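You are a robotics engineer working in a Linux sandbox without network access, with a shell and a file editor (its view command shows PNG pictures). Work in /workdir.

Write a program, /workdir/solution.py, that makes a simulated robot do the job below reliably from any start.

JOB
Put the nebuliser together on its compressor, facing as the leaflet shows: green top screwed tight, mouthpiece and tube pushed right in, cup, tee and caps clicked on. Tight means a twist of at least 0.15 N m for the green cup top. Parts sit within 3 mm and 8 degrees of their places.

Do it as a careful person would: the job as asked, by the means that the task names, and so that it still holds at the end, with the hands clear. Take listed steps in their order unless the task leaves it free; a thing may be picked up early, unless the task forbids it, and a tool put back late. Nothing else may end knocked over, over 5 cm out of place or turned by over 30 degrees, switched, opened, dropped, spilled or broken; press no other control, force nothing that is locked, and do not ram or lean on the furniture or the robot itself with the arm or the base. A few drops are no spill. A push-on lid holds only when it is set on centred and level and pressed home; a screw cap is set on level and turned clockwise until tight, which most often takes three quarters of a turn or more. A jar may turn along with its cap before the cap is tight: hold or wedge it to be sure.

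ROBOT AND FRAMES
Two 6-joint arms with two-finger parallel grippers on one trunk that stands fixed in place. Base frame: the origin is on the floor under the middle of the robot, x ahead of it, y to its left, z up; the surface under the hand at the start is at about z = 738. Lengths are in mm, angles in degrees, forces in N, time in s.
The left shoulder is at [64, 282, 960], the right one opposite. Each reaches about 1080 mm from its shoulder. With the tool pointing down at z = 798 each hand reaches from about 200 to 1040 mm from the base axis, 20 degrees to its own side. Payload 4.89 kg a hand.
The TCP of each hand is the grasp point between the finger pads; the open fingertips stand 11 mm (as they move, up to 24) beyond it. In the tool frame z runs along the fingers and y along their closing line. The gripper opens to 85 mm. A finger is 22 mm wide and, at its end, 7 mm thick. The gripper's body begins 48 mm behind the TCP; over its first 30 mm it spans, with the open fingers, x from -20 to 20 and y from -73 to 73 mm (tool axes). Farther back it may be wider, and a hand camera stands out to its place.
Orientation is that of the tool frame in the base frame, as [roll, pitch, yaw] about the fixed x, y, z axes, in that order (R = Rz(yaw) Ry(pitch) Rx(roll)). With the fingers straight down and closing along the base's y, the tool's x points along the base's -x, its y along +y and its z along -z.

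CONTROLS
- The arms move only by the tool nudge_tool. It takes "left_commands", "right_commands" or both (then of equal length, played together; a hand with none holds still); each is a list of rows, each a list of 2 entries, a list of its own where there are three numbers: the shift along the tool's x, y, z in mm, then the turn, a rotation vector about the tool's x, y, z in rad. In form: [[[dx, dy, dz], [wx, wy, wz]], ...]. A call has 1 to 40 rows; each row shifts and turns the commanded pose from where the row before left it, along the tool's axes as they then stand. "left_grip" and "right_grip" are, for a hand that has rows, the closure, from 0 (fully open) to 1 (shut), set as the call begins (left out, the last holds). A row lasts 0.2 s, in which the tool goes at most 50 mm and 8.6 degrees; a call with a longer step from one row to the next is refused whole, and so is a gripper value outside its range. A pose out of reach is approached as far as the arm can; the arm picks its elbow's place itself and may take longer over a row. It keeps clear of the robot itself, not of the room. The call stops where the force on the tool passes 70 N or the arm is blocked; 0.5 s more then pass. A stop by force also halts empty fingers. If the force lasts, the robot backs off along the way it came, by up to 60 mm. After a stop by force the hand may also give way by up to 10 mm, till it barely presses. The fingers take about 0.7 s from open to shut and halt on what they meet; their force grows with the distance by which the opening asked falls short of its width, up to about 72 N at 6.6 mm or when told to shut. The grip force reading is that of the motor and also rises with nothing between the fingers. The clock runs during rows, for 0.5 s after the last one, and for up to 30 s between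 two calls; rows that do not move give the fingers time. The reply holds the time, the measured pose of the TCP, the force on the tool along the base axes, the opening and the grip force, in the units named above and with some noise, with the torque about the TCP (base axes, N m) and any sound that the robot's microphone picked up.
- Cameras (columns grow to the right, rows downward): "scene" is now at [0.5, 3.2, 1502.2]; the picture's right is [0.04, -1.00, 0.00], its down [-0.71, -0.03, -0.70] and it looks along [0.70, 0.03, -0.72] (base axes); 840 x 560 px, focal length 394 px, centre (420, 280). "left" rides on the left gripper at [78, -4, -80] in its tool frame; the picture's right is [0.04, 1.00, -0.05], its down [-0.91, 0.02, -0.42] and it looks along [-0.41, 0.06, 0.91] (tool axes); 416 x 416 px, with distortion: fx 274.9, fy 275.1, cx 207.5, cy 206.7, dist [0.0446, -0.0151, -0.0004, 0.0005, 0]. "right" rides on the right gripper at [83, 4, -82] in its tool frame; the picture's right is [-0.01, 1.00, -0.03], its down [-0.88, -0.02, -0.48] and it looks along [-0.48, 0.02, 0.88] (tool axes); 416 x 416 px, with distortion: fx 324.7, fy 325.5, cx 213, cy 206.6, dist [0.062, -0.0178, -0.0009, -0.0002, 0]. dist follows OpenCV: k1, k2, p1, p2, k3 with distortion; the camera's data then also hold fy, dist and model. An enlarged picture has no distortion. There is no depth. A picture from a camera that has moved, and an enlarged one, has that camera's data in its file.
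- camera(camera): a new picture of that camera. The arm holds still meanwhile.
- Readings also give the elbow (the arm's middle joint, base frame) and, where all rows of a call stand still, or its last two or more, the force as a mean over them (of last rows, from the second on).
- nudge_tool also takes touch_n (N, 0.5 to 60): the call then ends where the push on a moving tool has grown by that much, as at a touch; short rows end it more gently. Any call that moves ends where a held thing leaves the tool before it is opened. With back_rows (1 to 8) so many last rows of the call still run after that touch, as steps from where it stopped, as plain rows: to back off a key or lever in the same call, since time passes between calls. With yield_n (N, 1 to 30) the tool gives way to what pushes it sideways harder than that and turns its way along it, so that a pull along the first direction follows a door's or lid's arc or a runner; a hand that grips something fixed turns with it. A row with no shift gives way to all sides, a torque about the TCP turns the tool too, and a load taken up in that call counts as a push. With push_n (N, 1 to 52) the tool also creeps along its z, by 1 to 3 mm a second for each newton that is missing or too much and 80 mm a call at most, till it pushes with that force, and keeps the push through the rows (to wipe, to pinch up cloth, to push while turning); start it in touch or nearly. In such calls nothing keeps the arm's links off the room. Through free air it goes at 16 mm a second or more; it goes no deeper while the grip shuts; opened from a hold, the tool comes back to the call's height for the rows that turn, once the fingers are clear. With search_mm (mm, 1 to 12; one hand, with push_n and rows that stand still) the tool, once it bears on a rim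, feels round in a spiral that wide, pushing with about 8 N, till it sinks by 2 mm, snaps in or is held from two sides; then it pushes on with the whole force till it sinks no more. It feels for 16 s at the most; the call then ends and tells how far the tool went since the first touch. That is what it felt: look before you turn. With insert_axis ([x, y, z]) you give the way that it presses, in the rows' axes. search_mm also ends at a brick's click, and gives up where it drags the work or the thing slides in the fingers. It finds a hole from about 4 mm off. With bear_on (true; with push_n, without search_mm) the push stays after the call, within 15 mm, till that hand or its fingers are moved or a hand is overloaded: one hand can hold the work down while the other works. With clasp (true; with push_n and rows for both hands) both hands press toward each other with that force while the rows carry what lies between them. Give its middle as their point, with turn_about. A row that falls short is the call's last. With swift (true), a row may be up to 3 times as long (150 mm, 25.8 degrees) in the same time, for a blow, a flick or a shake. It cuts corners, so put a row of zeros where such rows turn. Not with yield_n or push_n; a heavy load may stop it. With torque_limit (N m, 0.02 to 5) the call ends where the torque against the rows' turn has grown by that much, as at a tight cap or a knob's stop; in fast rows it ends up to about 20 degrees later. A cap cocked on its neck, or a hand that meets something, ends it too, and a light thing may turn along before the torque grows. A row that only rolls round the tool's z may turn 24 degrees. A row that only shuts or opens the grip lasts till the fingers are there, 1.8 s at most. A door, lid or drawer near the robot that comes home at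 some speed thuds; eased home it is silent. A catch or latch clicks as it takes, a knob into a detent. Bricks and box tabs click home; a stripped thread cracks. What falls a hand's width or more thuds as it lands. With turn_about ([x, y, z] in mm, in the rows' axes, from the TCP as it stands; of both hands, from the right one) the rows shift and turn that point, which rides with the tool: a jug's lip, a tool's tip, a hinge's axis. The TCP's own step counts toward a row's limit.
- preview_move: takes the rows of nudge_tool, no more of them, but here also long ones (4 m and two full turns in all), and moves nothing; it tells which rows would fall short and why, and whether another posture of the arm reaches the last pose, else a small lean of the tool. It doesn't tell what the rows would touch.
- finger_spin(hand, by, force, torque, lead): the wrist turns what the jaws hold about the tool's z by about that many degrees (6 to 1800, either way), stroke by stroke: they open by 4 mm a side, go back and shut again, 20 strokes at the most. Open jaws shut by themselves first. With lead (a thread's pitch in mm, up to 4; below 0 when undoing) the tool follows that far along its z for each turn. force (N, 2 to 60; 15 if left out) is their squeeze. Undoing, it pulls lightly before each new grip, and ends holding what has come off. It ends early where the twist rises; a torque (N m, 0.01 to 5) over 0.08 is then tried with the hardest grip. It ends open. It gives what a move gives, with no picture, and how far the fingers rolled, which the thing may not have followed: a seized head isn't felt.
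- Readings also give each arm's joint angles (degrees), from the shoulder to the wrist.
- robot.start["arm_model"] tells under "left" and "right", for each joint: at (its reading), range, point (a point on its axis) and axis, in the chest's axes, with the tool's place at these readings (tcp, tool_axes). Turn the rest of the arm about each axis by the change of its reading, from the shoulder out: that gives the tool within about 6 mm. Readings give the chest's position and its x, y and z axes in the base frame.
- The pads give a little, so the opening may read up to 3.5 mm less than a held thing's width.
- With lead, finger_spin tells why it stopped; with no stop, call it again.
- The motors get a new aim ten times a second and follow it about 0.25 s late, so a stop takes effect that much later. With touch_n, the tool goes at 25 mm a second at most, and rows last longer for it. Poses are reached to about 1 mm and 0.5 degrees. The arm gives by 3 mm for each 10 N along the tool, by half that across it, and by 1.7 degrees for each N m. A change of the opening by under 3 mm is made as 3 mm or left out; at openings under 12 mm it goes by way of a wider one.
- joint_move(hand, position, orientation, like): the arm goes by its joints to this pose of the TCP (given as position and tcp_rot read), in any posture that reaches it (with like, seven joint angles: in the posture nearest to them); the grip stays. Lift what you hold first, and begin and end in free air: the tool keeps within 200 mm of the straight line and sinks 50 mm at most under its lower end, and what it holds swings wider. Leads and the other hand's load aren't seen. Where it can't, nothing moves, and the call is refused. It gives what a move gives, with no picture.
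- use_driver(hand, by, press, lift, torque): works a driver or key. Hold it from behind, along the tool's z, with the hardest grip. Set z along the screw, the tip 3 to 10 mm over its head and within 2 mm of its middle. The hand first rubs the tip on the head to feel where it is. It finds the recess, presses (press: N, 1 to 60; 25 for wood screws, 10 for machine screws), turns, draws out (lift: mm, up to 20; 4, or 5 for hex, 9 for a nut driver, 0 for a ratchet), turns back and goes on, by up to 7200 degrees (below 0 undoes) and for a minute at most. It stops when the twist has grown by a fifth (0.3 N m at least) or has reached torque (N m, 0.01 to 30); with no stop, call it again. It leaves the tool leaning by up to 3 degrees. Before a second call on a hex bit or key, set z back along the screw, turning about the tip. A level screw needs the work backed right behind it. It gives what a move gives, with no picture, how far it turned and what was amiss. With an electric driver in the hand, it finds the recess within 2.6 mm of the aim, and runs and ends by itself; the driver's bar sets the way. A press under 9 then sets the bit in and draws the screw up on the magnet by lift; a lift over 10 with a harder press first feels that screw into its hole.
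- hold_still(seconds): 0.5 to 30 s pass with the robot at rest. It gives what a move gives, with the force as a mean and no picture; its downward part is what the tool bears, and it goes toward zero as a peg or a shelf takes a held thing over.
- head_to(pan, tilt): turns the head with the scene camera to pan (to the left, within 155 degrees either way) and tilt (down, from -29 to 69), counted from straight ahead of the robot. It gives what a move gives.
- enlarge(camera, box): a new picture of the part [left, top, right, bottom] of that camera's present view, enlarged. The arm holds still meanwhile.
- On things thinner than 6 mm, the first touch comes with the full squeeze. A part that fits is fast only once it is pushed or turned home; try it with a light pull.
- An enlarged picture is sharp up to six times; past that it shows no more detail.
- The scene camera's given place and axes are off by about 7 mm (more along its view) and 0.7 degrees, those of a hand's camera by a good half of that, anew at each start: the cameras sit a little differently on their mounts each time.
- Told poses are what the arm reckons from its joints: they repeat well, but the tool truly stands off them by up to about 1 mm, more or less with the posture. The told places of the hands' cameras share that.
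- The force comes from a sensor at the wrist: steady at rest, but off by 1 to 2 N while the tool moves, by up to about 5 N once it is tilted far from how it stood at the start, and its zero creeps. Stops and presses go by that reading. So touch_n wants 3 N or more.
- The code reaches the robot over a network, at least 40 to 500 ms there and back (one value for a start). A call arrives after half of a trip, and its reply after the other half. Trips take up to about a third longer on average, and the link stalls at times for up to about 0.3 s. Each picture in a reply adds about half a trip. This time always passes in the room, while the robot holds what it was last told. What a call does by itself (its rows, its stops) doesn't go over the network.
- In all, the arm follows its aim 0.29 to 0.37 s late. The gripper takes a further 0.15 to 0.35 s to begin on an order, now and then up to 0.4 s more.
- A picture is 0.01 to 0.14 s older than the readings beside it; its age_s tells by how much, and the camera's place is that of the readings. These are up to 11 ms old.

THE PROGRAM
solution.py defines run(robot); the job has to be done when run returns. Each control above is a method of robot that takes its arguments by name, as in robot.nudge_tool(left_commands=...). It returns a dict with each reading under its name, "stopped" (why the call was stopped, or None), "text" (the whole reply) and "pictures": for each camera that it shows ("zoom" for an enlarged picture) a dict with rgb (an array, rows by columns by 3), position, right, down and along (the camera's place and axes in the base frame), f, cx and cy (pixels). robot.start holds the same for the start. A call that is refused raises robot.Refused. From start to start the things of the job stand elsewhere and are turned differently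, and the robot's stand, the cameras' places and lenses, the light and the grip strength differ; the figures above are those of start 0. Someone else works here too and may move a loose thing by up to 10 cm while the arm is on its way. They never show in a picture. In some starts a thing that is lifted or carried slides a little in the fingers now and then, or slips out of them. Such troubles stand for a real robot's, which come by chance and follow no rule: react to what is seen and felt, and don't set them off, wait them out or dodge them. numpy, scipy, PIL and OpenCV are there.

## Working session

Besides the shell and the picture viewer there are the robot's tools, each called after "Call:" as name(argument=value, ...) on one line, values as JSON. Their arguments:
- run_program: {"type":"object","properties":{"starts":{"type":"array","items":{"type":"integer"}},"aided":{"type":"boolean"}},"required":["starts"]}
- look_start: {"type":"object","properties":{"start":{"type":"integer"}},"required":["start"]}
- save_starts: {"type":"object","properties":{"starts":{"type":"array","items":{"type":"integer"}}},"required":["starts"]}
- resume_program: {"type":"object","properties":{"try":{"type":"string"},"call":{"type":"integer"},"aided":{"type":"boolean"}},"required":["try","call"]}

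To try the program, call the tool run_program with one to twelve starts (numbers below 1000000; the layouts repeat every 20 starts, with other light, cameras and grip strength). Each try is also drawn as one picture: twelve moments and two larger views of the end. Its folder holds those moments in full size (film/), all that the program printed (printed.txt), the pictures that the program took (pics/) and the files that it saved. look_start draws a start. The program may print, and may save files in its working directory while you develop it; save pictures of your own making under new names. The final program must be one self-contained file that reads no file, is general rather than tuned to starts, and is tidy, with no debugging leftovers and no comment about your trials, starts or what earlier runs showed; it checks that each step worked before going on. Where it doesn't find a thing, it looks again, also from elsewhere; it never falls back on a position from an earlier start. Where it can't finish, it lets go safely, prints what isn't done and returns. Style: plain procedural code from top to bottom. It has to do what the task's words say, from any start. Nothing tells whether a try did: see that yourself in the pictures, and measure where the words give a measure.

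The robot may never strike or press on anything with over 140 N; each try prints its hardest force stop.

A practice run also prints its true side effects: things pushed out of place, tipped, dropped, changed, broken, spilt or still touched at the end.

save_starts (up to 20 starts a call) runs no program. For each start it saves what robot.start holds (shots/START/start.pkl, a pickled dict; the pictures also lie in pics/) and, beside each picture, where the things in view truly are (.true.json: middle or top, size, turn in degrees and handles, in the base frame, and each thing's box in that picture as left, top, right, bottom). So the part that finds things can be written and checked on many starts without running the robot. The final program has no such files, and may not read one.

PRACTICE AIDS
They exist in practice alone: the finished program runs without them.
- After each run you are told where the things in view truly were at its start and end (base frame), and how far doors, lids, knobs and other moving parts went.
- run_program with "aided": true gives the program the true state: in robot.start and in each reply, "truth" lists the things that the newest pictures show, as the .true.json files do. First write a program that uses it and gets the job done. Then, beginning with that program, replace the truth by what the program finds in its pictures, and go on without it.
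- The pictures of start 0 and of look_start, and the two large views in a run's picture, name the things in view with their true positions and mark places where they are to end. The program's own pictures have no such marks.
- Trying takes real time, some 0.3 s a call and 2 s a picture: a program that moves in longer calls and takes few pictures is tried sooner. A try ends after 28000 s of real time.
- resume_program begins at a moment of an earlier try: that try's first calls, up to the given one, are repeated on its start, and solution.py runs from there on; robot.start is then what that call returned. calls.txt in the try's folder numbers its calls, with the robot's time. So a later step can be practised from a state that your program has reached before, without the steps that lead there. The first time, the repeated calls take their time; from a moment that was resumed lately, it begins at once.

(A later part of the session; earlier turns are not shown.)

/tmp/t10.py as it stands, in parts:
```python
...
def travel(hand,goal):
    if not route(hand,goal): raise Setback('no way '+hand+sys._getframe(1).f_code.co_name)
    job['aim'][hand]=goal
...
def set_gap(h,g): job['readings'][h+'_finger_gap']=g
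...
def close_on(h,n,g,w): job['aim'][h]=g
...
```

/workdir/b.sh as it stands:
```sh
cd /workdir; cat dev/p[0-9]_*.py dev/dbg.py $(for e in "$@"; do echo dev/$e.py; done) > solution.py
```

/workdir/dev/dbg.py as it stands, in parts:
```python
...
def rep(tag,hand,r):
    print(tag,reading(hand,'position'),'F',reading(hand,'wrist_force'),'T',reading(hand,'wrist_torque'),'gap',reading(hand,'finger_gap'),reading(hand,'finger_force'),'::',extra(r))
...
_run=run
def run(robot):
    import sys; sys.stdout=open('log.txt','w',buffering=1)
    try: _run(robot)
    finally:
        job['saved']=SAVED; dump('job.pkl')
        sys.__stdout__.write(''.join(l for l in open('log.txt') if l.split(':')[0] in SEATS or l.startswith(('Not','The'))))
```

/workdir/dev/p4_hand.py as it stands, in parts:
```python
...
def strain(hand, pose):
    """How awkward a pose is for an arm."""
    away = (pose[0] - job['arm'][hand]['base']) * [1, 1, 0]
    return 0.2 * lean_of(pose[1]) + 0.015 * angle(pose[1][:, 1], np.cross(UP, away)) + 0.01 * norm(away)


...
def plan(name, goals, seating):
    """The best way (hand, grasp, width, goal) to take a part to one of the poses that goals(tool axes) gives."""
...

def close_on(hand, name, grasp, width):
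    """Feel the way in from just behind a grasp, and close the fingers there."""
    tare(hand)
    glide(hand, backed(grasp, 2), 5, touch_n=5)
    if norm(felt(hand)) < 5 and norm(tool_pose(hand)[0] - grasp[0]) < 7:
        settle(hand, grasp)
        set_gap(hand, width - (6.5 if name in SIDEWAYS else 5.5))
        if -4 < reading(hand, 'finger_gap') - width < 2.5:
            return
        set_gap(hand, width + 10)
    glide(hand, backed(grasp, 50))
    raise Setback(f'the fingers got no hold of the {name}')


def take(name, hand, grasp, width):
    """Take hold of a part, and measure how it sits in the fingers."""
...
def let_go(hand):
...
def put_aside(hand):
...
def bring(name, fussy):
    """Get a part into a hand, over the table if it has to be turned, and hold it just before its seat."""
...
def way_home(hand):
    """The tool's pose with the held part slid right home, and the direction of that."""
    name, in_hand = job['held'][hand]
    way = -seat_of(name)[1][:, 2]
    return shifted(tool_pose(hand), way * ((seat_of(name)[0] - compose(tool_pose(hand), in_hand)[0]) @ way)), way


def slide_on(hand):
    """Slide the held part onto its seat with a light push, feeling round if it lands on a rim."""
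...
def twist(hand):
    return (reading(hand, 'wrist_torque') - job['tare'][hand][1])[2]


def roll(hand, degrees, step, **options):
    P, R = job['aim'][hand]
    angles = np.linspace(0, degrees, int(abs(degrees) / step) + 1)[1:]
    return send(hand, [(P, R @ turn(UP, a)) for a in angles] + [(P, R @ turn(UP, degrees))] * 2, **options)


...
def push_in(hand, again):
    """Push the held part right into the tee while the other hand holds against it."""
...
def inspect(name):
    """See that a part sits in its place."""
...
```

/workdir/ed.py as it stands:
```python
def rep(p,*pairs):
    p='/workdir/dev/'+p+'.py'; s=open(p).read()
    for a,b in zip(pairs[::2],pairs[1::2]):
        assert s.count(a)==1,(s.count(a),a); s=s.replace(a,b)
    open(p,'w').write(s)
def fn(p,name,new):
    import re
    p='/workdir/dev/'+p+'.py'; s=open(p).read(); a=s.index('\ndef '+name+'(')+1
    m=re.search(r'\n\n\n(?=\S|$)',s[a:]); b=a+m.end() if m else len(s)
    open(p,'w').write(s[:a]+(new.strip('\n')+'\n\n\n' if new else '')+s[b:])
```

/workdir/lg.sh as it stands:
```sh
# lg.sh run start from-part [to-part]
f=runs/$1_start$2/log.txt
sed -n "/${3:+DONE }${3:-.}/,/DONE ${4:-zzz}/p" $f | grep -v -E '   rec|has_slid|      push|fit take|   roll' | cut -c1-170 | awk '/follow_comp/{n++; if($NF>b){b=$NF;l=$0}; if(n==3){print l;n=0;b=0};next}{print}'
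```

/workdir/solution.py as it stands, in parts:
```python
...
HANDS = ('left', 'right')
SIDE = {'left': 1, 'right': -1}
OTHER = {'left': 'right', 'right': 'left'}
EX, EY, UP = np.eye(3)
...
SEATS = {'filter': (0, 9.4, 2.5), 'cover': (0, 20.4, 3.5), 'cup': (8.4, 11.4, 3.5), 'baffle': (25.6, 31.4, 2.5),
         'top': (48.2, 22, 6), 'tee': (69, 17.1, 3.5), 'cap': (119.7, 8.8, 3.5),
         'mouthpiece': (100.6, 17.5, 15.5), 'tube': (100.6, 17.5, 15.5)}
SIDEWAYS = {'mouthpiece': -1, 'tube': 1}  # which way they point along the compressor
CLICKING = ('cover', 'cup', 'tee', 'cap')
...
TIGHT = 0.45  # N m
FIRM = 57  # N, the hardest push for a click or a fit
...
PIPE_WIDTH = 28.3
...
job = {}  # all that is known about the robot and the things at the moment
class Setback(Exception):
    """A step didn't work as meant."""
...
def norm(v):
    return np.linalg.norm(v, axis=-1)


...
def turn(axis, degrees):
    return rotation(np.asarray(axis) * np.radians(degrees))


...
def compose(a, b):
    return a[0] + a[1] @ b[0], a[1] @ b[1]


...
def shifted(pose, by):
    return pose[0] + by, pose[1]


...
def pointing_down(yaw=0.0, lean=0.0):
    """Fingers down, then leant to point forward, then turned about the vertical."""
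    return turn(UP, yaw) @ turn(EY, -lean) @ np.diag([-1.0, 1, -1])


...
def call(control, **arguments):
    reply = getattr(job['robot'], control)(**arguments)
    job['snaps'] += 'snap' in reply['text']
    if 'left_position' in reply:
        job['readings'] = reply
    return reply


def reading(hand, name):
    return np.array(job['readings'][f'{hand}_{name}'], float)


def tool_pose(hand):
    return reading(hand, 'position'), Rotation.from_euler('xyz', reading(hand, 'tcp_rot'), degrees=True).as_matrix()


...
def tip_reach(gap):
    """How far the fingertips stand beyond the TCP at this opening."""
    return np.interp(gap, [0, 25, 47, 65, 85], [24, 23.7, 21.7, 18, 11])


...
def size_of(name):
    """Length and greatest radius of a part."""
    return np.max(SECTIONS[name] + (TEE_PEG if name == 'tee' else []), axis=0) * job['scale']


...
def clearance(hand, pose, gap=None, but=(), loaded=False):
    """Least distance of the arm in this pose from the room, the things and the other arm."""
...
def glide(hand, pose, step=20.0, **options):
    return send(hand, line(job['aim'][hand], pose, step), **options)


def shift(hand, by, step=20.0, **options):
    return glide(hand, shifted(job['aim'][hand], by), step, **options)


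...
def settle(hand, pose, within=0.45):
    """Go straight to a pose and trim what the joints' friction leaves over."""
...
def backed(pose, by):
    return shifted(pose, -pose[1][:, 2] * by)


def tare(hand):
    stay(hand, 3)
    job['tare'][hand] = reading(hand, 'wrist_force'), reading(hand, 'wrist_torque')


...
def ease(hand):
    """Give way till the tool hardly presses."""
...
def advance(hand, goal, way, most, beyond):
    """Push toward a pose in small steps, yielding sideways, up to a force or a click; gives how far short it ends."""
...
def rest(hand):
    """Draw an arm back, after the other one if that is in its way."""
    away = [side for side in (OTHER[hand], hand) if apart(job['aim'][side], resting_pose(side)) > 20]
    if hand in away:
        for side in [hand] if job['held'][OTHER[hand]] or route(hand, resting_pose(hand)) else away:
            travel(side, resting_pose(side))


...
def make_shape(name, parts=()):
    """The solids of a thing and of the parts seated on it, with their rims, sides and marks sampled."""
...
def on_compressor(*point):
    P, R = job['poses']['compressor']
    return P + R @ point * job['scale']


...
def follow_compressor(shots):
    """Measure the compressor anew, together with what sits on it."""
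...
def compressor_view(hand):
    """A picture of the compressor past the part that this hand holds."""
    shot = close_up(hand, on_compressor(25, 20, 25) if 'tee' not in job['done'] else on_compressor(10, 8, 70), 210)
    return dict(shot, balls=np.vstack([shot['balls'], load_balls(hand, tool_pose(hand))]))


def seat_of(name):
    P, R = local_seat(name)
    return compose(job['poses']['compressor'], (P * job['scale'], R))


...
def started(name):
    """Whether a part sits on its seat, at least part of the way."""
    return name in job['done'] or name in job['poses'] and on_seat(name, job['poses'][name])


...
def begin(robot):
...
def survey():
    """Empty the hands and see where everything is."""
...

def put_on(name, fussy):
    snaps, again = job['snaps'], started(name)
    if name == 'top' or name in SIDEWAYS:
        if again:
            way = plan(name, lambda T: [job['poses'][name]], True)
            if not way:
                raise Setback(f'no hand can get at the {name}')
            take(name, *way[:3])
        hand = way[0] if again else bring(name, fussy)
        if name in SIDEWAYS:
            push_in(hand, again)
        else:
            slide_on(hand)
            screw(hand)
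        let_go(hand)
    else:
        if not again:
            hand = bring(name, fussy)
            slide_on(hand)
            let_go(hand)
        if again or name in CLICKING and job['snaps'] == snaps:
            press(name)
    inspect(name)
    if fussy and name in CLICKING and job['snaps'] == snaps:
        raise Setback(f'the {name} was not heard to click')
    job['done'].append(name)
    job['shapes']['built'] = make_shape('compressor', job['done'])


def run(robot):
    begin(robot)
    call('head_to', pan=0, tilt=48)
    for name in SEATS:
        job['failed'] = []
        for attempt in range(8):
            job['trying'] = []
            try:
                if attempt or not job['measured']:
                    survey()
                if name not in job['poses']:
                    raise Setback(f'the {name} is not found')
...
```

```bash
cd /workdir && grep -c 'def tighten' dev/p4_hand.py; python - <<'E'
from ed import *
fn('p4_hand','press','''
def from_above(point, yaws, gap):
    """The hand and the pose, with fingers straight down at one of these yaws, that get most easily to a point."""
    poses = [(hand, (point + UP * tip_reach(gap), pointing_down(yaw))) for hand in HANDS for yaw in yaws]
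    return max(poses, key=lambda option: min(clearance(*option, gap, tuple(job['poses'])), 10) - strain(*option)
               - 0.05 * norm(option[1][0] - job['aim'][option[0]][0]))


def press(name):
    """Press a part home with the fingertips, till it clicks if it is of that kind."""
    gap = 28 * job['scale'] if name == 'cup' else 2
    short = max(job['poses'][name][0][2] - seat_of(name)[0][2], 0)
    hand, home = from_above(seat_of(name)[0] + UP * size_of(name)[0], range(-90, 91, 30), gap)
    rest(OTHER[hand])
    travel(hand, backed(home, short + 30))
    set_gap(hand, gap)
    settle(hand, backed(home, short + 2))
    tare(hand)
    advance(hand, home, -UP, FIRM if name in CLICKING else 10, 6)
    ease(hand)
    shift(hand, UP * 40)


def take_seated(name):
    """Take hold of a part that is on its seat; gives the hand."""
    for hand in HANDS:
        rest(hand)
    way = plan(name, lambda T: [job['poses'][name]], True)
    if not way:
        raise Setback(f'no hand can get at the {name}')
    take(name, *way[:3])
    return way[0]


def square_up(name):
    """Turn a seated part, if it is askew, till it faces as the leaflet shows."""
    P, R = job['poses'][name]
    x, y, _ = R[:, 0] @ seat_of(name)[1]
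    askew = (np.degrees(np.arctan2(y, x)) + 90) % 180 - 90
    if abs(askew) > 4:
        hand = take_seated(name)
        glide(hand, compose((P, turn(UP, -askew)), shifted(job['aim'][hand], -P)), torque_limit=0.25)
        let_go(hand)
        inspect(name)
''')
fn('p4_hand','screw','''
def tighten(hand):
    """Twist clockwise by single degrees, till it is tight or the compressor turns along; tells if it is tight."""
    twists = [0, twist(hand)]
    while len(twists) < 13 and twists[-1] < TIGHT and not 0.3 < twists[-1] < max(twists[:-1]) + 0.01:
        roll(hand, 1, 1)
        twists.append(twist(hand))
    return max(twists) > 0.24


def screw(hand):
    """Turn the held top clockwise, stroke by stroke, till it is down and tight."""
    width = reading(hand, 'finger_gap')
    for _ in range(36):
        if -SIDE[hand] * reading(hand, 'joint angles')[6] > 90:
            ease(hand)
            set_gap(hand, width + 12)
            roll(hand, -180, 20)
            set_gap(hand, width - 6)
        if (roll(hand, 30, 2.5, push_n=7, torque_limit=0.2)['stopped'] or twist(hand) > 0.15) and tighten(hand):
            if way_home(hand)[0][0][2] > tool_pose(hand)[0][2] - 2.5:
                return
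            roll(hand, -60, 6)
    let_go(hand)
    raise Setback('the top did not get tight')


def retighten():
    """Make sure that the top is still tight, by a twist of the tee, with which it turns."""
    width, (x, y, _) = PIPE_WIDTH * job['scale'], job['poses']['compressor'][1][:, 0]
    yaw = np.degrees(np.arctan2(y, x))
    hand, grasp = from_above(on_compressor(0, 0, SEATS['tube'][0] - 7), (yaw, yaw + 180), width)
    rest(OTHER[hand])
    set_gap(hand, width + 12)
    travel(hand, backed(grasp, 60))
    follow_compressor([compressor_view(hand)])
    close_on(hand, 'tee', grasp, width, 8)
    tight = tighten(hand)
    let_go(hand)
    if not tight:
        raise Setback('the top is no longer tight')
''')
rep('p4_hand',"def close_on(hand, name, grasp, width):","def close_on(hand, name, grasp, width, squeeze=5.5):",
"set_gap(hand, width - (6.5 if name in SIDEWAYS else 5.5))","set_gap(hand, width - squeeze - (name in SIDEWAYS))")
fn('p5_run','put_on','''
def put_on(name, fussy):
    """Put a part on, or finish that if it is already on its seat."""
    if name not in job['poses']:
        raise Setback(f'the {name} is not found')
    snaps, again = job['snaps'], started(name)
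    if name == 'top' or name in SIDEWAYS:
        hand = take_seated(name) if again else bring(name, fussy)
        if name in SIDEWAYS:
            push_in(hand, again)
        else:
            slide_on(hand)
            screw(hand)
        let_go(hand)
    else:
        if not again:
            hand = bring(name, fussy)
            slide_on(hand)
            let_go(hand)
        if again or name in CLICKING and job['snaps'] == snaps:
            press(name)
    clicked = job['snaps'] > snaps
    inspect(name)
    if fussy and name in CLICKING and not clicked:
        raise Setback(f'the {name} was not heard to click')
    if name == 'cover':
        square_up(name)
    job['done'].append(name)
    job['shapes']['built'] = make_shape('compressor', job['done'])


def persevere(step):
    """Try a step, after a new look round whenever it fails and less fussily in the end; tells if it worked."""
    job['failed'] = []
    for attempt in range(8):
        job['trying'] = []
        try:
            if attempt or not job['measured']:
                survey()
            if step in SEATS:
                put_on(step, attempt < 3)
            else:
                retighten()
            return True
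        except (Setback, job['robot'].Refused) as setback:
            print(f'{step}: {setback}')
            job['failed'] += job['trying']
    return False
''')
fn('p5_run','run','''
def run(robot):
    begin(robot)
    call('head_to', pan=0, tilt=48)
    steps = [*SEATS, 'last check of the top']
    while steps and persevere(steps[0]):
        steps.pop(0)
    for hand in HANDS:
        with suppress(Setback, robot.Refused):
            if job['held'][hand]:
                put_aside(hand)
        with suppress(Setback, robot.Refused):
            rest(hand)
    print('Not done: ' + ', '.join(steps) if steps else 'The nebuliser is put together.')
''')
s=open('dev/dbg.py').read().replace("l.startswith(('Not','The'))","l.startswith(('Not','The','last'))"); open('dev/dbg.py','w').write(s)
E
cp /tmp/t10.py dev/; sh b.sh; python -m pyflakes solution.py 2>/dev/null | head; python -c "import solution"; grep -h -B1 -A0 'roll 1 ' runs/020_start1*/log.txt | grep 'roll 30' | cut -c1-40
```

```text
0
    roll 30 T -0.10 z 1.3 [ 2.4 -0.7  0.
    roll 30 T -0.15 z 0.4 [-0.9  1.1 -0.
    roll 30 T -0.14 z -1.1 [ 0.8 -0.6  1
    roll 30 T -0.06 z -0.0 [ 0.8 -0.4  0
    roll 30 T -0.19 z 0.0 [1.5 1.1 0.4]
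    roll 30 T -0.09 z -1.2 [-0.1  0.1  0
    roll 30 T -0.02 z 1.3 [1.1 0.4 0.8]
    roll 30 T -0.05 z -1.1 [ 1.6 -0.1  0
    roll 30 T 0.06 z 1.6 [ 0.5 -0.1  1.7
```

Call:
run_program(starts=[130,131,138,112,113,114,115,116,117,119,120,122])

```text
start 130: the program crashed; ended at 1178 s after 892 calls; force stops 0; side effects: nb tee is still touched; picture: runs/022_start130/film.png
truly, at the start (base frame, mm): nebuliser compressor middle [680.0, -77.0, 785.0], turned -4.0 degrees; felt filter middle [522.0, -287.0, 748.0], turned -129.0 degrees; blue jet baffle middle [532.0, 102.0, 761.0], turned 121.0 degrees; mouthpiece middle [661.0, -299.0, 751.0], turned -84.0 degrees; ribbed tube middle [902.0, -173.0, 751.0], turned -107.0 degrees; filter cover middle [809.0, -152.0, 750.0], turned 145.0 degrees; nebuliser cup middle [587.0, 126.0, 758.0], turned -179.0 degrees; green cup top middle [653.0, 392.0, 757.0], turned 130.0 degrees; white tee piece middle [828.0, 108.0, 752.0], turned 159.0 degrees; orange valve cap middle [700.0, 240.0, 744.0], turned -147.0 degrees; drying rack middle [715.0, -389.0, 746.0], turned -59.0 degrees
truly, at the end (base frame, mm): nebuliser compressor middle [680.0, -77.0, 785.0], turned -4.0 degrees; mouthpiece middle [604.0, -76.0, 919.0], turned -4.0 degrees; ribbed tube middle [731.0, -85.0, 919.0], turned -4.0 degrees; filter cover middle [747.0, -45.0, 825.0], turned 175.0 degrees; nebuliser cup middle [654.0, -80.0, 847.0], turned -59.0 degrees; green cup top middle [654.0, -80.0, 883.0], turned -55.0 degrees; white tee piece middle [654.0, -80.0, 917.0], turned -4.0 degrees; orange valve cap middle [654.0, -80.0, 945.0], turned -164.0 degrees; drying rack middle [715.0, -389.0, 746.0], turned -59.0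 degrees; nebuliser leaflet middle [1059.0, -86.0, 874.0], turned -96.0 degrees
Traceback (most recent call last):
  File "solution.py", line 1769, in run
    try: _run(robot)
         ~~~~^^^^^^^
  File "solution.py", line 1681, in run
    while steps and persevere(steps[0]):
                    ~~~~~~~~~^^^^^^^^^^
  File "solution.py", line 1669, in persevere
    retighten()
    ~~~~~~~~~^^
  File "solution.py", line 1535, in retighten
    close_on(hand, 'tee', grasp, width, 8)
    ~~~~~~~~^^^^^^^^^^^^^^^^^^^^^^^^^^^^^^
  File "solution.py", line 1722, in g
    t=_time.process_time(); r=f(*a,**k); after(r,_time.process_time()-t,*a,**k); return r
                                         ~~~~~^^^^^^^^^^^^^^^^^^^^^^^^^^^^^^^^^
TypeError: <lambda>() takes 6 positional arguments but 7 were given

start 131: the program crashed; ended at 1476 s after 805 calls; force stops 0; side effects: nb tee is still touched; picture: runs/022_start131/film.png
truly, at the start (base frame, mm): nebuliser compressor middle [600.0, 13.0, 790.0], turned -7.0 degrees; felt filter middle [610.0, 186.0, 756.0], turned -69.0 degrees; blue jet baffle middle [720.0, 185.0, 768.0], turned -146.0 degrees; mouthpiece middle [629.0, -148.0, 759.0], turned -109.0 degrees; ribbed tube middle [866.0, -249.0, 759.0], turned -111.0 degrees; filter cover middle [722.0, -115.0, 758.0], turned -93.0 degrees; nebuliser cup middle [564.0, 378.0, 765.0], turned -165.0 degrees; green cup top middle [504.0, -157.0, 765.0], turned -4.0 degrees; white tee piece middle [814.0, 175.0, 760.0], turned -127.0 degrees; orange valve cap middle [738.0, 232.0, 753.0], turned -156.0 degrees; drying rack middle [742.0, -244.0, 754.0], turned -109.0 degrees
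truly, at the end (base frame, mm): nebuliser compressor middle [599.0, 13.0, 790.0], turned -8.0 degrees; felt filter middle [661.0, 38.0, 824.0], turned -72.0 degrees; blue jet baffle middle [575.0, 11.0, 860.0], turned -167.0 degrees; mouthpiece middle [530.0, 18.0, 911.0], turned -8.0 degrees; ribbed tube middle [644.0, 3.0, 912.0], turned -8.0 degrees; filter cover middle [661.0, 38.0, 826.0], turned -8.0 degrees; nebuliser cup middle [575.0, 12.0, 846.0], turned 116.0 degrees; green cup top middle [575.0, 12.0, 879.0], turned 125.0 degrees; white tee piece middle [575.0, 12.0, 909.0], turned 172.0 degrees; orange valve cap middle [575.0, 12.0, 935.0], turned -175.0 degrees; drying rack middle [742.0, -244.0, 754.0], turned -109.0 degrees; nebuliser leaflet middle [1004.0, 100.0, 880.0], turned -90.0 degrees
Traceback (most recent call last):
  File "solution.py", line 1769, in run
    try: _run(robot)
         ~~~~^^^^^^^
  File "solution.py", line 1681, in run
    while steps and persevere(steps[0]):
                    ~~~~~~~~~^^^^^^^^^^
  File "solution.py", line 1669, in persevere
    retighten()
    ~~~~~~~~~^^
  File "solution.py", line 1535, in retighten
    close_on(hand, 'tee', grasp, width, 8)
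    ~~~~~~~~^^^^^^^^^^^^^^^^^^^^^^^^^^^^^^
  File "solution.py", line 1722, in g
    t=_time.process_time(); r=f(*a,**k); after(r,_time.process_time()-t,*a,**k); return r
                                         ~~~~~^^^^^^^^^^^^^^^^^^^^^^^^^^^^^^^^^
TypeError: <lambda>() takes 6 positional arguments but 7 were given

start 138: the program crashed; ended at 1378 s after 960 calls; force stops 0; side effects: nb tee is still touched; picture: runs/022_start138/film.png
truly, at the start (base frame, mm): nebuliser compressor middle [777.0, -66.0, 784.0], turned 177.0 degrees; felt filter middle [581.0, 193.0, 748.0], turned 127.0 degrees; blue jet baffle middle [690.0, 137.0, 760.0], turned 173.0 degrees; mouthpiece middle [753.0, -279.0, 755.0], turned -33.0 degrees; ribbed tube middle [885.0, -356.0, 751.0], turned 52.0 degrees; filter cover middle [685.0, -360.0, 750.0], turned 115.0 degrees; nebuliser cup middle [799.0, 453.0, 757.0], turned -115.0 degrees; green cup top middle [570.0, -286.0, 757.0], turned -32.0 degrees; white tee piece middle [740.0, 93.0, 752.0], turned -105.0 degrees; orange valve cap middle [890.0, 125.0, 744.0], turned -53.0 degrees; drying rack middle [806.0, -253.0, 746.0], turned -95.0 degrees
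truly, at the end (base frame, mm): nebuliser compressor middle [719.0, -4.0, 784.0], turned 175.0 degrees; felt filter middle [654.0, -34.0, 821.0], turned 123.0 degrees; blue jet baffle middle [745.0, -1.0, 860.0], turned 170.0 degrees; mouthpiece middle [794.0, -5.0, 915.0], turned 175.0 degrees; ribbed tube middle [670.0, 5.0, 915.0], turned 175.0 degrees; filter cover middle [653.0, -34.0, 823.0], turned 175.0 degrees; nebuliser cup middle [745.0, -1.0, 845.0], turned 146.0 degrees; green cup top middle [745.0, -1.0, 880.0], turned -154.0 degrees; white tee piece middle [745.0, -1.0, 913.0], turned -5.0 degrees; orange valve cap middle [745.0, -1.0, 941.0], turned -74.0 degrees; drying rack middle [806.0, -253.0, 746.0], turned -95.0 degrees; nebuliser leaflet middle [1064.0, -62.0, 878.0], turned -94.0 degrees
filter: the compressor is not measured well
Traceback (most recent call last):
  File "solution.py", line 1769, in run
    try: _run(robot)
         ~~~~^^^^^^^
  File "solution.py", line 1681, in run
    while steps and persevere(steps[0]):
                    ~~~~~~~~~^^^^^^^^^^
  File "solution.py", line 1669, in persevere
    retighten()
    ~~~~~~~~~^^
  File "solution.py", line 1535, in retighten
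    close_on(hand, 'tee', grasp, width, 8)
    ~~~~~~~~^^^^^^^^^^^^^^^^^^^^^^^^^^^^^^
  File "solution.py", line 1722, in g
    t=_time.process_time(); r=f(*a,**k); after(r,_time.process_time()-t,*a,**k); return r
                                         ~~~~~^^^^^^^^^^^^^^^^^^^^^^^^^^^^^^^^^
TypeError: <lambda>() takes 6 positional arguments but 7 were given

start 112: the program crashed; ended at 1445 s after 915 calls; force stops 0; side effects: nb tee is still touched; picture: runs/022_start112/film.png
truly, at the start (base frame, mm): nebuliser compressor middle [693.0, -53.0, 790.0], turned -90.0 degrees; felt filter middle [894.0, -49.0, 752.0], turned -169.0 degrees; blue jet baffle middle [595.0, 83.0, 765.0], turned -54.0 degrees; mouthpiece middle [666.0, -333.0, 760.0], turned -81.0 degrees; ribbed tube middle [776.0, -242.0, 759.0], turned 36.0 degrees; filter cover middle [843.0, -171.0, 755.0], turned -80.0 degrees; nebuliser cup middle [711.0, 217.0, 762.0], turned -178.0 degrees; green cup top middle [513.0, -19.0, 762.0], turned -24.0 degrees; white tee piece middle [847.0, 181.0, 757.0], turned -5.0 degrees; orange valve cap middle [665.0, 114.0, 748.0], turned 157.0 degrees; drying rack middle [683.0, -281.0, 750.0], turned -57.0 degrees
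truly, at the end (base frame, mm): nebuliser compressor middle [691.0, -53.0, 790.0], turned -92.0 degrees; felt filter middle [724.0, -118.0, 827.0], turned -171.0 degrees; blue jet baffle middle [688.0, -28.0, 866.0], turned -56.0 degrees; mouthpiece middle [688.0, 22.0, 922.0], turned -91.0 degrees; ribbed tube middle [686.0, -104.0, 922.0], turned -91.0 degrees; filter cover middle [725.0, -119.0, 829.0], turned -94.0 degrees; nebuliser cup middle [688.0, -27.0, 851.0], turned 169.0 degrees; green cup top middle [688.0, -27.0, 886.0], turned 52.0 degrees; white tee piece middle [688.0, -27.0, 920.0], turned -91.0 degrees; orange valve cap middle [687.0, -27.0, 948.0], turned 158.0 degrees; drying rack middle [683.0, -281.0, 750.0], turned -57.0 degrees; nebuliser leaflet middle [1025.0, -92.0, 869.0], turned -93.0 degrees
tube: the tube slid in the fingers
Traceback (most recent call last):
  File "solution.py", line 1769, in run
    try: _run(robot)
         ~~~~^^^^^^^
  File "solution.py", line 1681, in run
    while steps and persevere(steps[0]):
                    ~~~~~~~~~^^^^^^^^^^
  File "solution.py", line 1669, in persevere
    retighten()
    ~~~~~~~~~^^
  File "solution.py", line 1535, in retighten
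    close_on(hand, 'tee', grasp, width, 8)
    ~~~~~~~~^^^^^^^^^^^^^^^^^^^^^^^^^^^^^^
  File "solution.py", line 1722, in g
    t=_time.process_time(); r=f(*a,**k); after(r,_time.process_time()-t,*a,**k); return r
                                         ~~~~~^^^^^^^^^^^^^^^^^^^^^^^^^^^^^^^^^
TypeError: <lambda>() takes 6 positional arguments but 7 were given

start 113: the program crashed; ended at 1312 s after 887 calls; force stops 0; side effects: nb tee is still touched; picture: runs/022_start113/film.png
truly, at the start (base frame, mm): nebuliser compressor middle [707.0, 60.0, 792.0], turned -106.0 degrees; felt filter middle [493.0, -85.0, 758.0], turned -178.0 degrees; blue jet baffle middle [547.0, 228.0, 770.0], turned -106.0 degrees; mouthpiece middle [749.0, -120.0, 766.0], turned -76.0 degrees; ribbed tube middle [865.0, -142.0, 764.0], turned 164.0 degrees; filter cover middle [592.0, 458.0, 760.0], turned 170.0 degrees; nebuliser cup middle [517.0, 57.0, 767.0], turned -49.0 degrees; green cup top middle [578.0, -90.0, 767.0], turned -14.0 degrees; white tee piece middle [716.0, 313.0, 762.0], turned 92.0 degrees; orange valve cap middle [864.0, 375.0, 754.0], turned 116.0 degrees; drying rack middle [784.0, -140.0, 756.0], turned -76.0 degrees
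truly, at the end (base frame, mm): nebuliser compressor middle [703.0, 68.0, 792.0], turned -112.0 degrees; blue jet baffle middle [708.0, 92.0, 864.0], turned -127.0 degrees; mouthpiece middle [722.0, 136.0, 916.0], turned -108.0 degrees; ribbed tube middle [687.0, 24.0, 916.0], turned -107.0 degrees; filter cover middle [713.0, 0.0, 829.0], turned 69.0 degrees; nebuliser cup middle [708.0, 92.0, 850.0], turned -36.0 degrees; green cup top middle [708.0, 92.0, 883.0], turned 160.0 degrees; white tee piece middle [708.0, 92.0, 914.0], turned 72.0 degrees; orange valve cap middle [708.0, 92.0, 940.0], turned 83.0 degrees; drying rack middle [784.0, -140.0, 756.0], turned -76.0 degrees; nebuliser leaflet middle [1001.0, 107.0, 870.0], turned -86.0 degrees
filter: the compressor is not seen
Traceback (most recent call last):
  File "solution.py", line 1769, in run
    try: _run(robot)
         ~~~~^^^^^^^
  File "solution.py", line 1681, in run
    while steps and persevere(steps[0]):
                    ~~~~~~~~~^^^^^^^^^^
  File "solution.py", line 1669, in persevere
    retighten()
    ~~~~~~~~~^^
  File "solution.py", line 1535, in retighten
    close_on(hand, 'tee', grasp, width, 8)
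    ~~~~~~~~^^^^^^^^^^^^^^^^^^^^^^^^^^^^^^
  File "solution.py", line 1722, in g
    t=_time.process_time(); r=f(*a,**k); after(r,_time.process_time()-t,*a,**k); return r
                                         ~~~~~^^^^^^^^^^^^^^^^^^^^^^^^^^^^^^^^^
TypeError: <lambda>() takes 6 positional arguments but 7 were given

start 114: the program crashed; ended at 1228 s after 850 calls; force stops 0; side effects: nb tee is still touched; picture: runs/022_start114/film.png
truly, at the start (base frame, mm): nebuliser compressor middle [615.0, 40.0, 788.0], turned -80.0 degrees; felt filter middle [768.0, -40.0, 751.0], turned -88.0 degrees; blue jet baffle middle [420.0, 209.0, 764.0], turned 165.0 degrees; mouthpiece middle [690.0, -113.0, 759.0], turned 5.0 degrees; ribbed tube middle [827.0, -249.0, 754.0], turned 50.0 degrees; filter cover middle [550.0, -143.0, 753.0], turned 2.0 degrees; nebuliser cup middle [721.0, 168.0, 761.0], turned -93.0 degrees; green cup top middle [535.0, 418.0, 761.0], turned 57.0 degrees; white tee piece middle [701.0, 279.0, 756.0], turned -129.0 degrees; orange valve cap middle [622.0, 215.0, 747.0], turned -89.0 degrees; drying rack middle [710.0, -162.0, 749.0], turned -57.0 degrees; nebuliser leaflet middle [925.0, 100.0, 875.0], turned -81.0 degrees
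truly, at the end (base frame, mm): nebuliser compressor middle [614.0, 40.0, 788.0], turned -80.0 degrees; felt filter middle [660.0, -15.0, 824.0], turned -79.0 degrees; blue jet baffle middle [605.0, 64.0, 863.0], turned 161.0 degrees; mouthpiece middle [596.0, 112.0, 918.0], turned -80.0 degrees; ribbed tube middle [618.0, -10.0, 918.0], turned -80.0 degrees; filter cover middle [660.0, -16.0, 826.0], turned -80.0 degrees; nebuliser cup middle [605.0, 64.0, 848.0], turned -18.0 degrees; green cup top middle [605.0, 64.0, 883.0], turned 94.0 degrees; white tee piece middle [605.0, 64.0, 916.0], turned -80.0 degrees; orange valve cap middle [605.0, 64.0, 944.0], turned -109.0 degrees; drying rack middle [710.0, -162.0, 749.0], turned -57.0 degrees; nebuliser leaflet middle [925.0, 100.0, 875.0], turned -81.0 degrees
Traceback (most recent call last):
  File "solution.py", line 1769, in run
    try: _run(robot)
         ~~~~^^^^^^^
  File "solution.py", line 1681, in run
    while steps and persevere(steps[0]):
                    ~~~~~~~~~^^^^^^^^^^
  File "solution.py", line 1669, in persevere
    retighten()
    ~~~~~~~~~^^
  File "solution.py", line 1535, in retighten
    close_on(hand, 'tee', grasp, width, 8)
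    ~~~~~~~~^^^^^^^^^^^^^^^^^^^^^^^^^^^^^^
  File "solution.py", line 1722, in g
    t=_time.process_time(); r=f(*a,**k); after(r,_time.process_time()-t,*a,**k); return r
                                         ~~~~~^^^^^^^^^^^^^^^^^^^^^^^^^^^^^^^^^
TypeError: <lambda>() takes 6 positional arguments but 7 were given

start 115: the program crashed; ended at 1144 s after 801 calls; force stops 0; side effects: nb tee is still touched; picture: runs/022_start115/film.png
truly, at the start (base frame, mm): nebuliser compressor middle [618.0, -19.0, 791.0], turned -173.0 degrees; felt filter middle [765.0, 177.0, 758.0], turned -111.0 degrees; blue jet baffle middle [468.0, 196.0, 769.0], turned -157.0 degrees; mouthpiece middle [668.0, -278.0, 764.0], turned -21.0 degrees; ribbed tube middle [831.0, -278.0, 760.0], turned -179.0 degrees; filter cover middle [722.0, -114.0, 759.0], turned 19.0 degrees; nebuliser cup middle [504.0, 294.0, 766.0], turned 41.0 degrees; green cup top middle [382.0, 226.0, 766.0], turned -40.0 degrees; white tee piece middle [576.0, 165.0, 761.0], turned -104.0 degrees; orange valve cap middle [460.0, -132.0, 754.0], turned 95.0 degrees; drying rack middle [700.0, -231.0, 756.0], turned -82.0 degrees; nebuliser leaflet middle [916.0, 142.0, 878.0], turned -93.0 degrees; cactus middle [941.0, -483.0, 823.0], turned -109.0 degrees
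truly, at the end (base frame, mm): nebuliser compressor middle [617.0, -18.0, 791.0], turned -173.0 degrees; felt filter middle [564.0, -58.0, 824.0], turned -135.0 degrees; blue jet baffle middle [640.0, -12.0, 860.0], turned -164.0 degrees; mouthpiece middle [685.0, -5.0, 911.0], turned -171.0 degrees; ribbed tube middle [571.0, -20.0, 911.0], turned -173.0 degrees; filter cover middle [564.0, -58.0, 826.0], turned 5.0 degrees; nebuliser cup middle [640.0, -12.0, 846.0], turned 137.0 degrees; green cup top middle [640.0, -11.0, 878.0], turned 175.0 degrees; white tee piece middle [640.0, -11.0, 909.0], turned -173.0 degrees; orange valve cap middle [640.0, -11.0, 934.0], turned 115.0 degrees; drying rack middle [700.0, -231.0, 756.0], turned -82.0 degrees; nebuliser leaflet middle [916.0, 142.0, 878.0], turned -93.0 degrees
Traceback (most recent call last):
  File "solution.py", line 1769, in run
    try: _run(robot)
         ~~~~^^^^^^^
  File "solution.py", line 1681, in run
    while steps and persevere(steps[0]):
                    ~~~~~~~~~^^^^^^^^^^
  File "solution.py", line 1669, in persevere
    retighten()
    ~~~~~~~~~^^
  File "solution.py", line 1535, in retighten
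    close_on(hand, 'tee', grasp, width, 8)
    ~~~~~~~~^^^^^^^^^^^^^^^^^^^^^^^^^^^^^^
  File "solution.py", line 1722, in g
    t=_time.process_time(); r=f(*a,**k); after(r,_time.process_time()-t,*a,**k); return r
                                         ~~~~~^^^^^^^^^^^^^^^^^^^^^^^^^^^^^^^^^
TypeError: <lambda>() takes 6 positional arguments but 7 were given

start 116: the program crashed; ended at 1365 s after 859 calls; force stops 0; side effects: nb tee is still touched; picture: runs/022_start116/film.png
truly, at the start (base frame, mm): nebuliser compressor middle [667.0, -128.0, 785.0], turned -8.0 degrees; felt filter middle [758.0, 147.0, 751.0], turned 49.0 degrees; blue jet baffle middle [841.0, -41.0, 762.0], turned -127.0 degrees; mouthpiece middle [780.0, -195.0, 753.0], turned -101.0 degrees; ribbed tube middle [746.0, -315.0, 753.0], turned 86.0 degrees; filter cover middle [463.0, -64.0, 753.0], turned 69.0 degrees; nebuliser cup middle [702.0, 58.0, 760.0], turned -109.0 degrees; green cup top middle [624.0, 172.0, 759.0], turned 80.0 degrees; white tee piece middle [602.0, 293.0, 769.0], turned -175.0 degrees; orange valve cap middle [669.0, -242.0, 747.0], turned -103.0 degrees; drying rack middle [658.0, -355.0, 749.0], turned -79.0 degrees; nebuliser leaflet middle [975.0, -76.0, 879.0], turned -93.0 degrees
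truly, at the end (base frame, mm): nebuliser compressor middle [667.0, -131.0, 785.0], turned -16.0 degrees; felt filter middle [733.0, -116.0, 819.0], turned 18.0 degrees; blue jet baffle middle [643.0, -129.0, 855.0], turned -142.0 degrees; mouthpiece middle [599.0, -118.0, 907.0], turned -14.0 degrees; ribbed tube middle [711.0, -147.0, 906.0], turned -15.0 degrees; filter cover middle [733.0, -116.0, 821.0], turned -15.0 degrees; nebuliser cup middle [643.0, -129.0, 841.0], turned -75.0 degrees; green cup top middle [643.0, -129.0, 874.0], turned -32.0 degrees; white tee piece middle [643.0, -129.0, 905.0], turned 166.0 degrees; orange valve cap middle [643.0, -129.0, 931.0], turned -117.0 degrees; drying rack middle [658.0, -355.0, 749.0], turned -79.0 degrees; nebuliser leaflet middle [975.0, -76.0, 879.0], turned -93.0 degrees
Traceback (most recent call last):
  File "solution.py", line 1769, in run
    try: _run(robot)
         ~~~~^^^^^^^
  File "solution.py", line 1681, in run
    while steps and persevere(steps[0]):
                    ~~~~~~~~~^^^^^^^^^^
  File "solution.py", line 1669, in persevere
    retighten()
    ~~~~~~~~~^^
  File "solution.py", line 1535, in retighten
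    close_on(hand, 'tee', grasp, width, 8)
    ~~~~~~~~^^^^^^^^^^^^^^^^^^^^^^^^^^^^^^
  File "solution.py", line 1722, in g
    t=_time.process_time(); r=f(*a,**k); after(r,_time.process_time()-t,*a,**k); return r
                                         ~~~~~^^^^^^^^^^^^^^^^^^^^^^^^^^^^^^^^^
TypeError: <lambda>() takes 6 positional arguments but 7 were given

start 117: the program crashed; ended at 1622 s after 1016 calls; force stops 0; side effects: nb tee is still touched; picture: runs/022_start117/film.png
truly, at the start (base frame, mm): nebuliser compressor middle [685.0, 6.0, 794.0], turned 124.0 degrees; felt filter middle [857.0, 82.0, 759.0], turned 54.0 degrees; blue jet baffle middle [845.0, 133.0, 771.0], turned 112.0 degrees; mouthpiece middle [834.0, -56.0, 761.0], turned 83.0 degrees; ribbed tube middle [912.0, -176.0, 762.0], turned 51.0 degrees; filter cover middle [492.0, -2.0, 761.0], turned -145.0 degrees; nebuliser cup middle [710.0, 444.0, 768.0], turned 177.0 degrees; green cup top middle [566.0, 153.0, 768.0], turned 45.0 degrees; white tee piece middle [655.0, 226.0, 763.0], turned 65.0 degrees; orange valve cap middle [754.0, 258.0, 755.0], turned -163.0 degrees; drying rack middle [774.0, -216.0, 757.0], turned -81.0 degrees
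truly, at the end (base frame, mm): nebuliser compressor middle [686.0, 6.0, 794.0], turned 125.0 degrees; blue jet baffle middle [703.0, -11.0, 868.0], turned 86.0 degrees; mouthpiece middle [730.0, -50.0, 921.0], turned 124.0 degrees; ribbed tube middle [663.0, 49.0, 921.0], turned 124.0 degrees; filter cover middle [623.0, 37.0, 832.0], turned -56.0 degrees; nebuliser cup middle [704.0, -11.0, 853.0], turned 171.0 degrees; green cup top middle [704.0, -11.0, 887.0], turned 128.0 degrees; white tee piece middle [704.0, -11.0, 919.0], turned -56.0 degrees; orange valve cap middle [704.0, -11.0, 946.0], turned 171.0 degrees; drying rack middle [774.0, -216.0, 757.0], turned -81.0 degrees; nebuliser leaflet middle [1009.0, 133.0, 879.0], turned -85.0 degrees
tee: the tee did not slide onto its seat
Traceback (most recent call last):
  File "solution.py", line 1769, in run
    try: _run(robot)
         ~~~~^^^^^^^
  File "solution.py", line 1681, in run
    while steps and persevere(steps[0]):
                    ~~~~~~~~~^^^^^^^^^^
  File "solution.py", line 1669, in persevere
    retighten()
    ~~~~~~~~~^^
  File "solution.py", line 1535, in retighten
    close_on(hand, 'tee', grasp, width, 8)
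    ~~~~~~~~^^^^^^^^^^^^^^^^^^^^^^^^^^^^^^
  File "solution.py", line 1722, in g
    t=_time.process_time(); r=f(*a,**k); after(r,_time.process_time()-t,*a,**k); return r
                                         ~~~~~^^^^^^^^^^^^^^^^^^^^^^^^^^^^^^^^^
TypeError: <lambda>() takes 6 positional arguments but 7 were given

start 119: the program ran to its end; ended at 1210 s after 798 calls; force stops 0; side effects: none; picture: runs/022_start119/film.png
truly, at the start (base frame, mm): nebuliser compressor middle [640.0, 49.0, 780.0], turned -98.0 degrees; felt filter middle [826.0, 23.0, 744.0], turned -115.0 degrees; blue jet baffle middle [498.0, 135.0, 757.0], turned -167.0 degrees; mouthpiece middle [632.0, -255.0, 747.0], turned -126.0 degrees; ribbed tube middle [793.0, -68.0, 747.0], turned 26.0 degrees; filter cover middle [900.0, -216.0, 746.0], turned 170.0 degrees; nebuliser cup middle [774.0, 278.0, 754.0], turned -124.0 degrees; green cup top middle [606.0, 345.0, 753.0], turned -139.0 degrees; white tee piece middle [817.0, 206.0, 749.0], turned 8.0 degrees; orange valve cap middle [675.0, 391.0, 740.0], turned 152.0 degrees; drying rack middle [730.0, -247.0, 742.0], turned -106.0 degrees
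truly, at the end (base frame, mm): nebuliser compressor middle [640.0, 50.0, 780.0], turned -99.0 degrees; mouthpiece middle [632.0, -255.0, 747.0], turned -126.0 degrees; ribbed tube middle [793.0, -68.0, 747.0], turned 26.0 degrees; filter cover middle [664.0, -16.0, 817.0], turned -100.0 degrees; nebuliser cup middle [640.0, 74.0, 838.0], turned 180.0 degrees; green cup top middle [640.0, 74.0, 872.0], turned -32.0 degrees; white tee piece middle [640.0, 74.0, 904.0], turned -99.0 degrees; orange valve cap middle [640.0, 74.0, 931.0], turned 128.0 degrees
cup: the cup slipped out of the fingers
mouthpiece: the mouthpiece is not where it was
mouthpiece: no hand can get at the mouthpiece
mouthpiece: no hand can get at the mouthpiece
mouthpiece: no hand can get at the mouthpiece
mouthpiece: no hand can get at the mouthpiece
mouthpiece: no hand can get at the mouthpiece
mouthpiece: no hand can get at the mouthpiece
mouthpiece: no hand can get at the mouthpiece
Not done: mouthpiece, tube, last check of the top

start 120: the program crashed; ended at 1533 s after 904 calls; force stops 0; side effects: nb tee is still touched; picture: runs/022_start120/film.png
truly, at the start (base frame, mm): nebuliser compressor middle [735.0, -4.0, 781.0], turned -109.0 degrees; felt filter middle [886.0, 236.0, 747.0], turned -35.0 degrees; blue jet baffle middle [629.0, 154.0, 759.0], turned -164.0 degrees; mouthpiece middle [805.0, -335.0, 754.0], turned 44.0 degrees; ribbed tube middle [781.0, -188.0, 750.0], turned 7.0 degrees; filter cover middle [615.0, -249.0, 749.0], turned 155.0 degrees; nebuliser cup middle [609.0, -12.0, 756.0], turned 95.0 degrees; green cup top middle [605.0, 326.0, 756.0], turned -103.0 degrees; white tee piece middle [892.0, 160.0, 751.0], turned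 73.0 degrees; orange valve cap middle [852.0, -136.0, 744.0], turned 153.0 degrees; drying rack middle [851.0, -331.0, 746.0], turned -94.0 degrees
truly, at the end (base frame, mm): nebuliser compressor middle [735.0, -4.0, 781.0], turned -109.0 degrees; felt filter middle [747.0, -69.0, 814.0], turned -54.0 degrees; blue jet baffle middle [738.0, 19.0, 850.0], turned -150.0 degrees; mouthpiece middle [753.0, 62.0, 900.0], turned -109.0 degrees; ribbed tube middle [716.0, -46.0, 900.0], turned -109.0 degrees; filter cover middle [747.0, -69.0, 816.0], turned -109.0 degrees; nebuliser cup middle [738.0, 19.0, 836.0], turned 78.0 degrees; green cup top middle [738.0, 19.0, 868.0], turned 85.0 degrees; white tee piece middle [738.0, 20.0, 898.0], turned 72.0 degrees; orange valve cap middle [738.0, 20.0, 923.0], turned 163.0 degrees; nebuliser leaflet middle [1053.0, -19.0, 875.0], turned -94.0 degrees; drying rack middle [851.0, -331.0, 746.0], turned -94.0 degrees
mouthpiece: the mouthpiece slid in the fingers
Traceback (most recent call last):
  File "solution.py", line 1769, in run
    try: _run(robot)
         ~~~~^^^^^^^
  File "solution.py", line 1681, in run
    while steps and persevere(steps[0]):
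                    ~~~~~~~~~^^^^^^^^^^
  File "solution.py", line 1669, in persevere
    retighten()
    ~~~~~~~~~^^
  File "solution.py", line 1535, in retighten
    close_on(hand, 'tee', grasp, width, 8)
    ~~~~~~~~^^^^^^^^^^^^^^^^^^^^^^^^^^^^^^
  File "solution.py", line 1722, in g
    t=_time.process_time(); r=f(*a,**k); after(r,_time.process_time()-t,*a,**k); return r
                                         ~~~~~^^^^^^^^^^^^^^^^^^^^^^^^^^^^^^^^^
TypeError: <lambda>() takes 6 positional arguments but 7 were given

start 122: the program crashed; ended at 1224 s after 855 calls; force stops 0; side effects: nb tee is still touched; picture: runs/022_start122/film.png
truly, at the start (base frame, mm): nebuliser compressor middle [647.0, -8.0, 791.0], turned 143.0 degrees; felt filter middle [587.0, -193.0, 754.0], turned -42.0 degrees; blue jet baffle middle [506.0, 406.0, 767.0], turned -29.0 degrees; mouthpiece middle [708.0, -247.0, 762.0], turned -95.0 degrees; ribbed tube middle [861.0, -159.0, 757.0], turned 151.0 degrees; filter cover middle [879.0, 36.0, 756.0], turned -10.0 degrees; nebuliser cup middle [527.0, 139.0, 769.0], turned -82.0 degrees; green cup top middle [541.0, 256.0, 763.0], turned 28.0 degrees; white tee piece middle [660.0, 212.0, 758.0], turned -58.0 degrees; orange valve cap middle [859.0, 242.0, 749.0], turned -176.0 degrees
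truly, at the end (base frame, mm): nebuliser compressor middle [574.0, 3.0, 791.0], turned 143.0 degrees; blue jet baffle middle [598.0, -9.0, 870.0], turned -65.0 degrees; mouthpiece middle [639.0, -39.0, 927.0], turned 143.0 degrees; ribbed tube middle [536.0, 37.0, 927.0], turned 143.0 degrees; filter cover middle [500.0, 11.0, 831.0], turned -35.0 degrees; nebuliser cup middle [598.0, -9.0, 854.0], turned -54.0 degrees; green cup top middle [598.0, -9.0, 890.0], turned -144.0 degrees; white tee piece middle [598.0, -9.0, 925.0], turned -37.0 degrees; orange valve cap middle [598.0, -9.0, 954.0], turned 163.0 degrees; drying rack middle [736.0, -281.0, 751.0], turned -95.0 degrees; nebuliser leaflet middle [1006.0, 27.0, 873.0], turned -87.0 degrees
filter: the compressor is not measured well
Traceback (most recent call last):
  File "solution.py", line 1769, in run
    try: _run(robot)
         ~~~~^^^^^^^
  File "solution.py", line 1681, in run
    while steps and persevere(steps[0]):
                    ~~~~~~~~~^^^^^^^^^^
  File "solution.py", line 1669, in persevere
    retighten()
    ~~~~~~~~~^^
  File "solution.py", line 1535, in retighten
    close_on(hand, 'tee', grasp, width, 8)
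    ~~~~~~~~^^^^^^^^^^^^^^^^^^^^^^^^^^^^^^
  File "solution.py", line 1722, in g
    t=_time.process_time(); r=f(*a,**k); after(r,_time.process_time()-t,*a,**k); return r
                                         ~~~~~^^^^^^^^^^^^^^^^^^^^^^^^^^^^^^^^^
TypeError: <lambda>() takes 6 positional arguments but 7 were given
```

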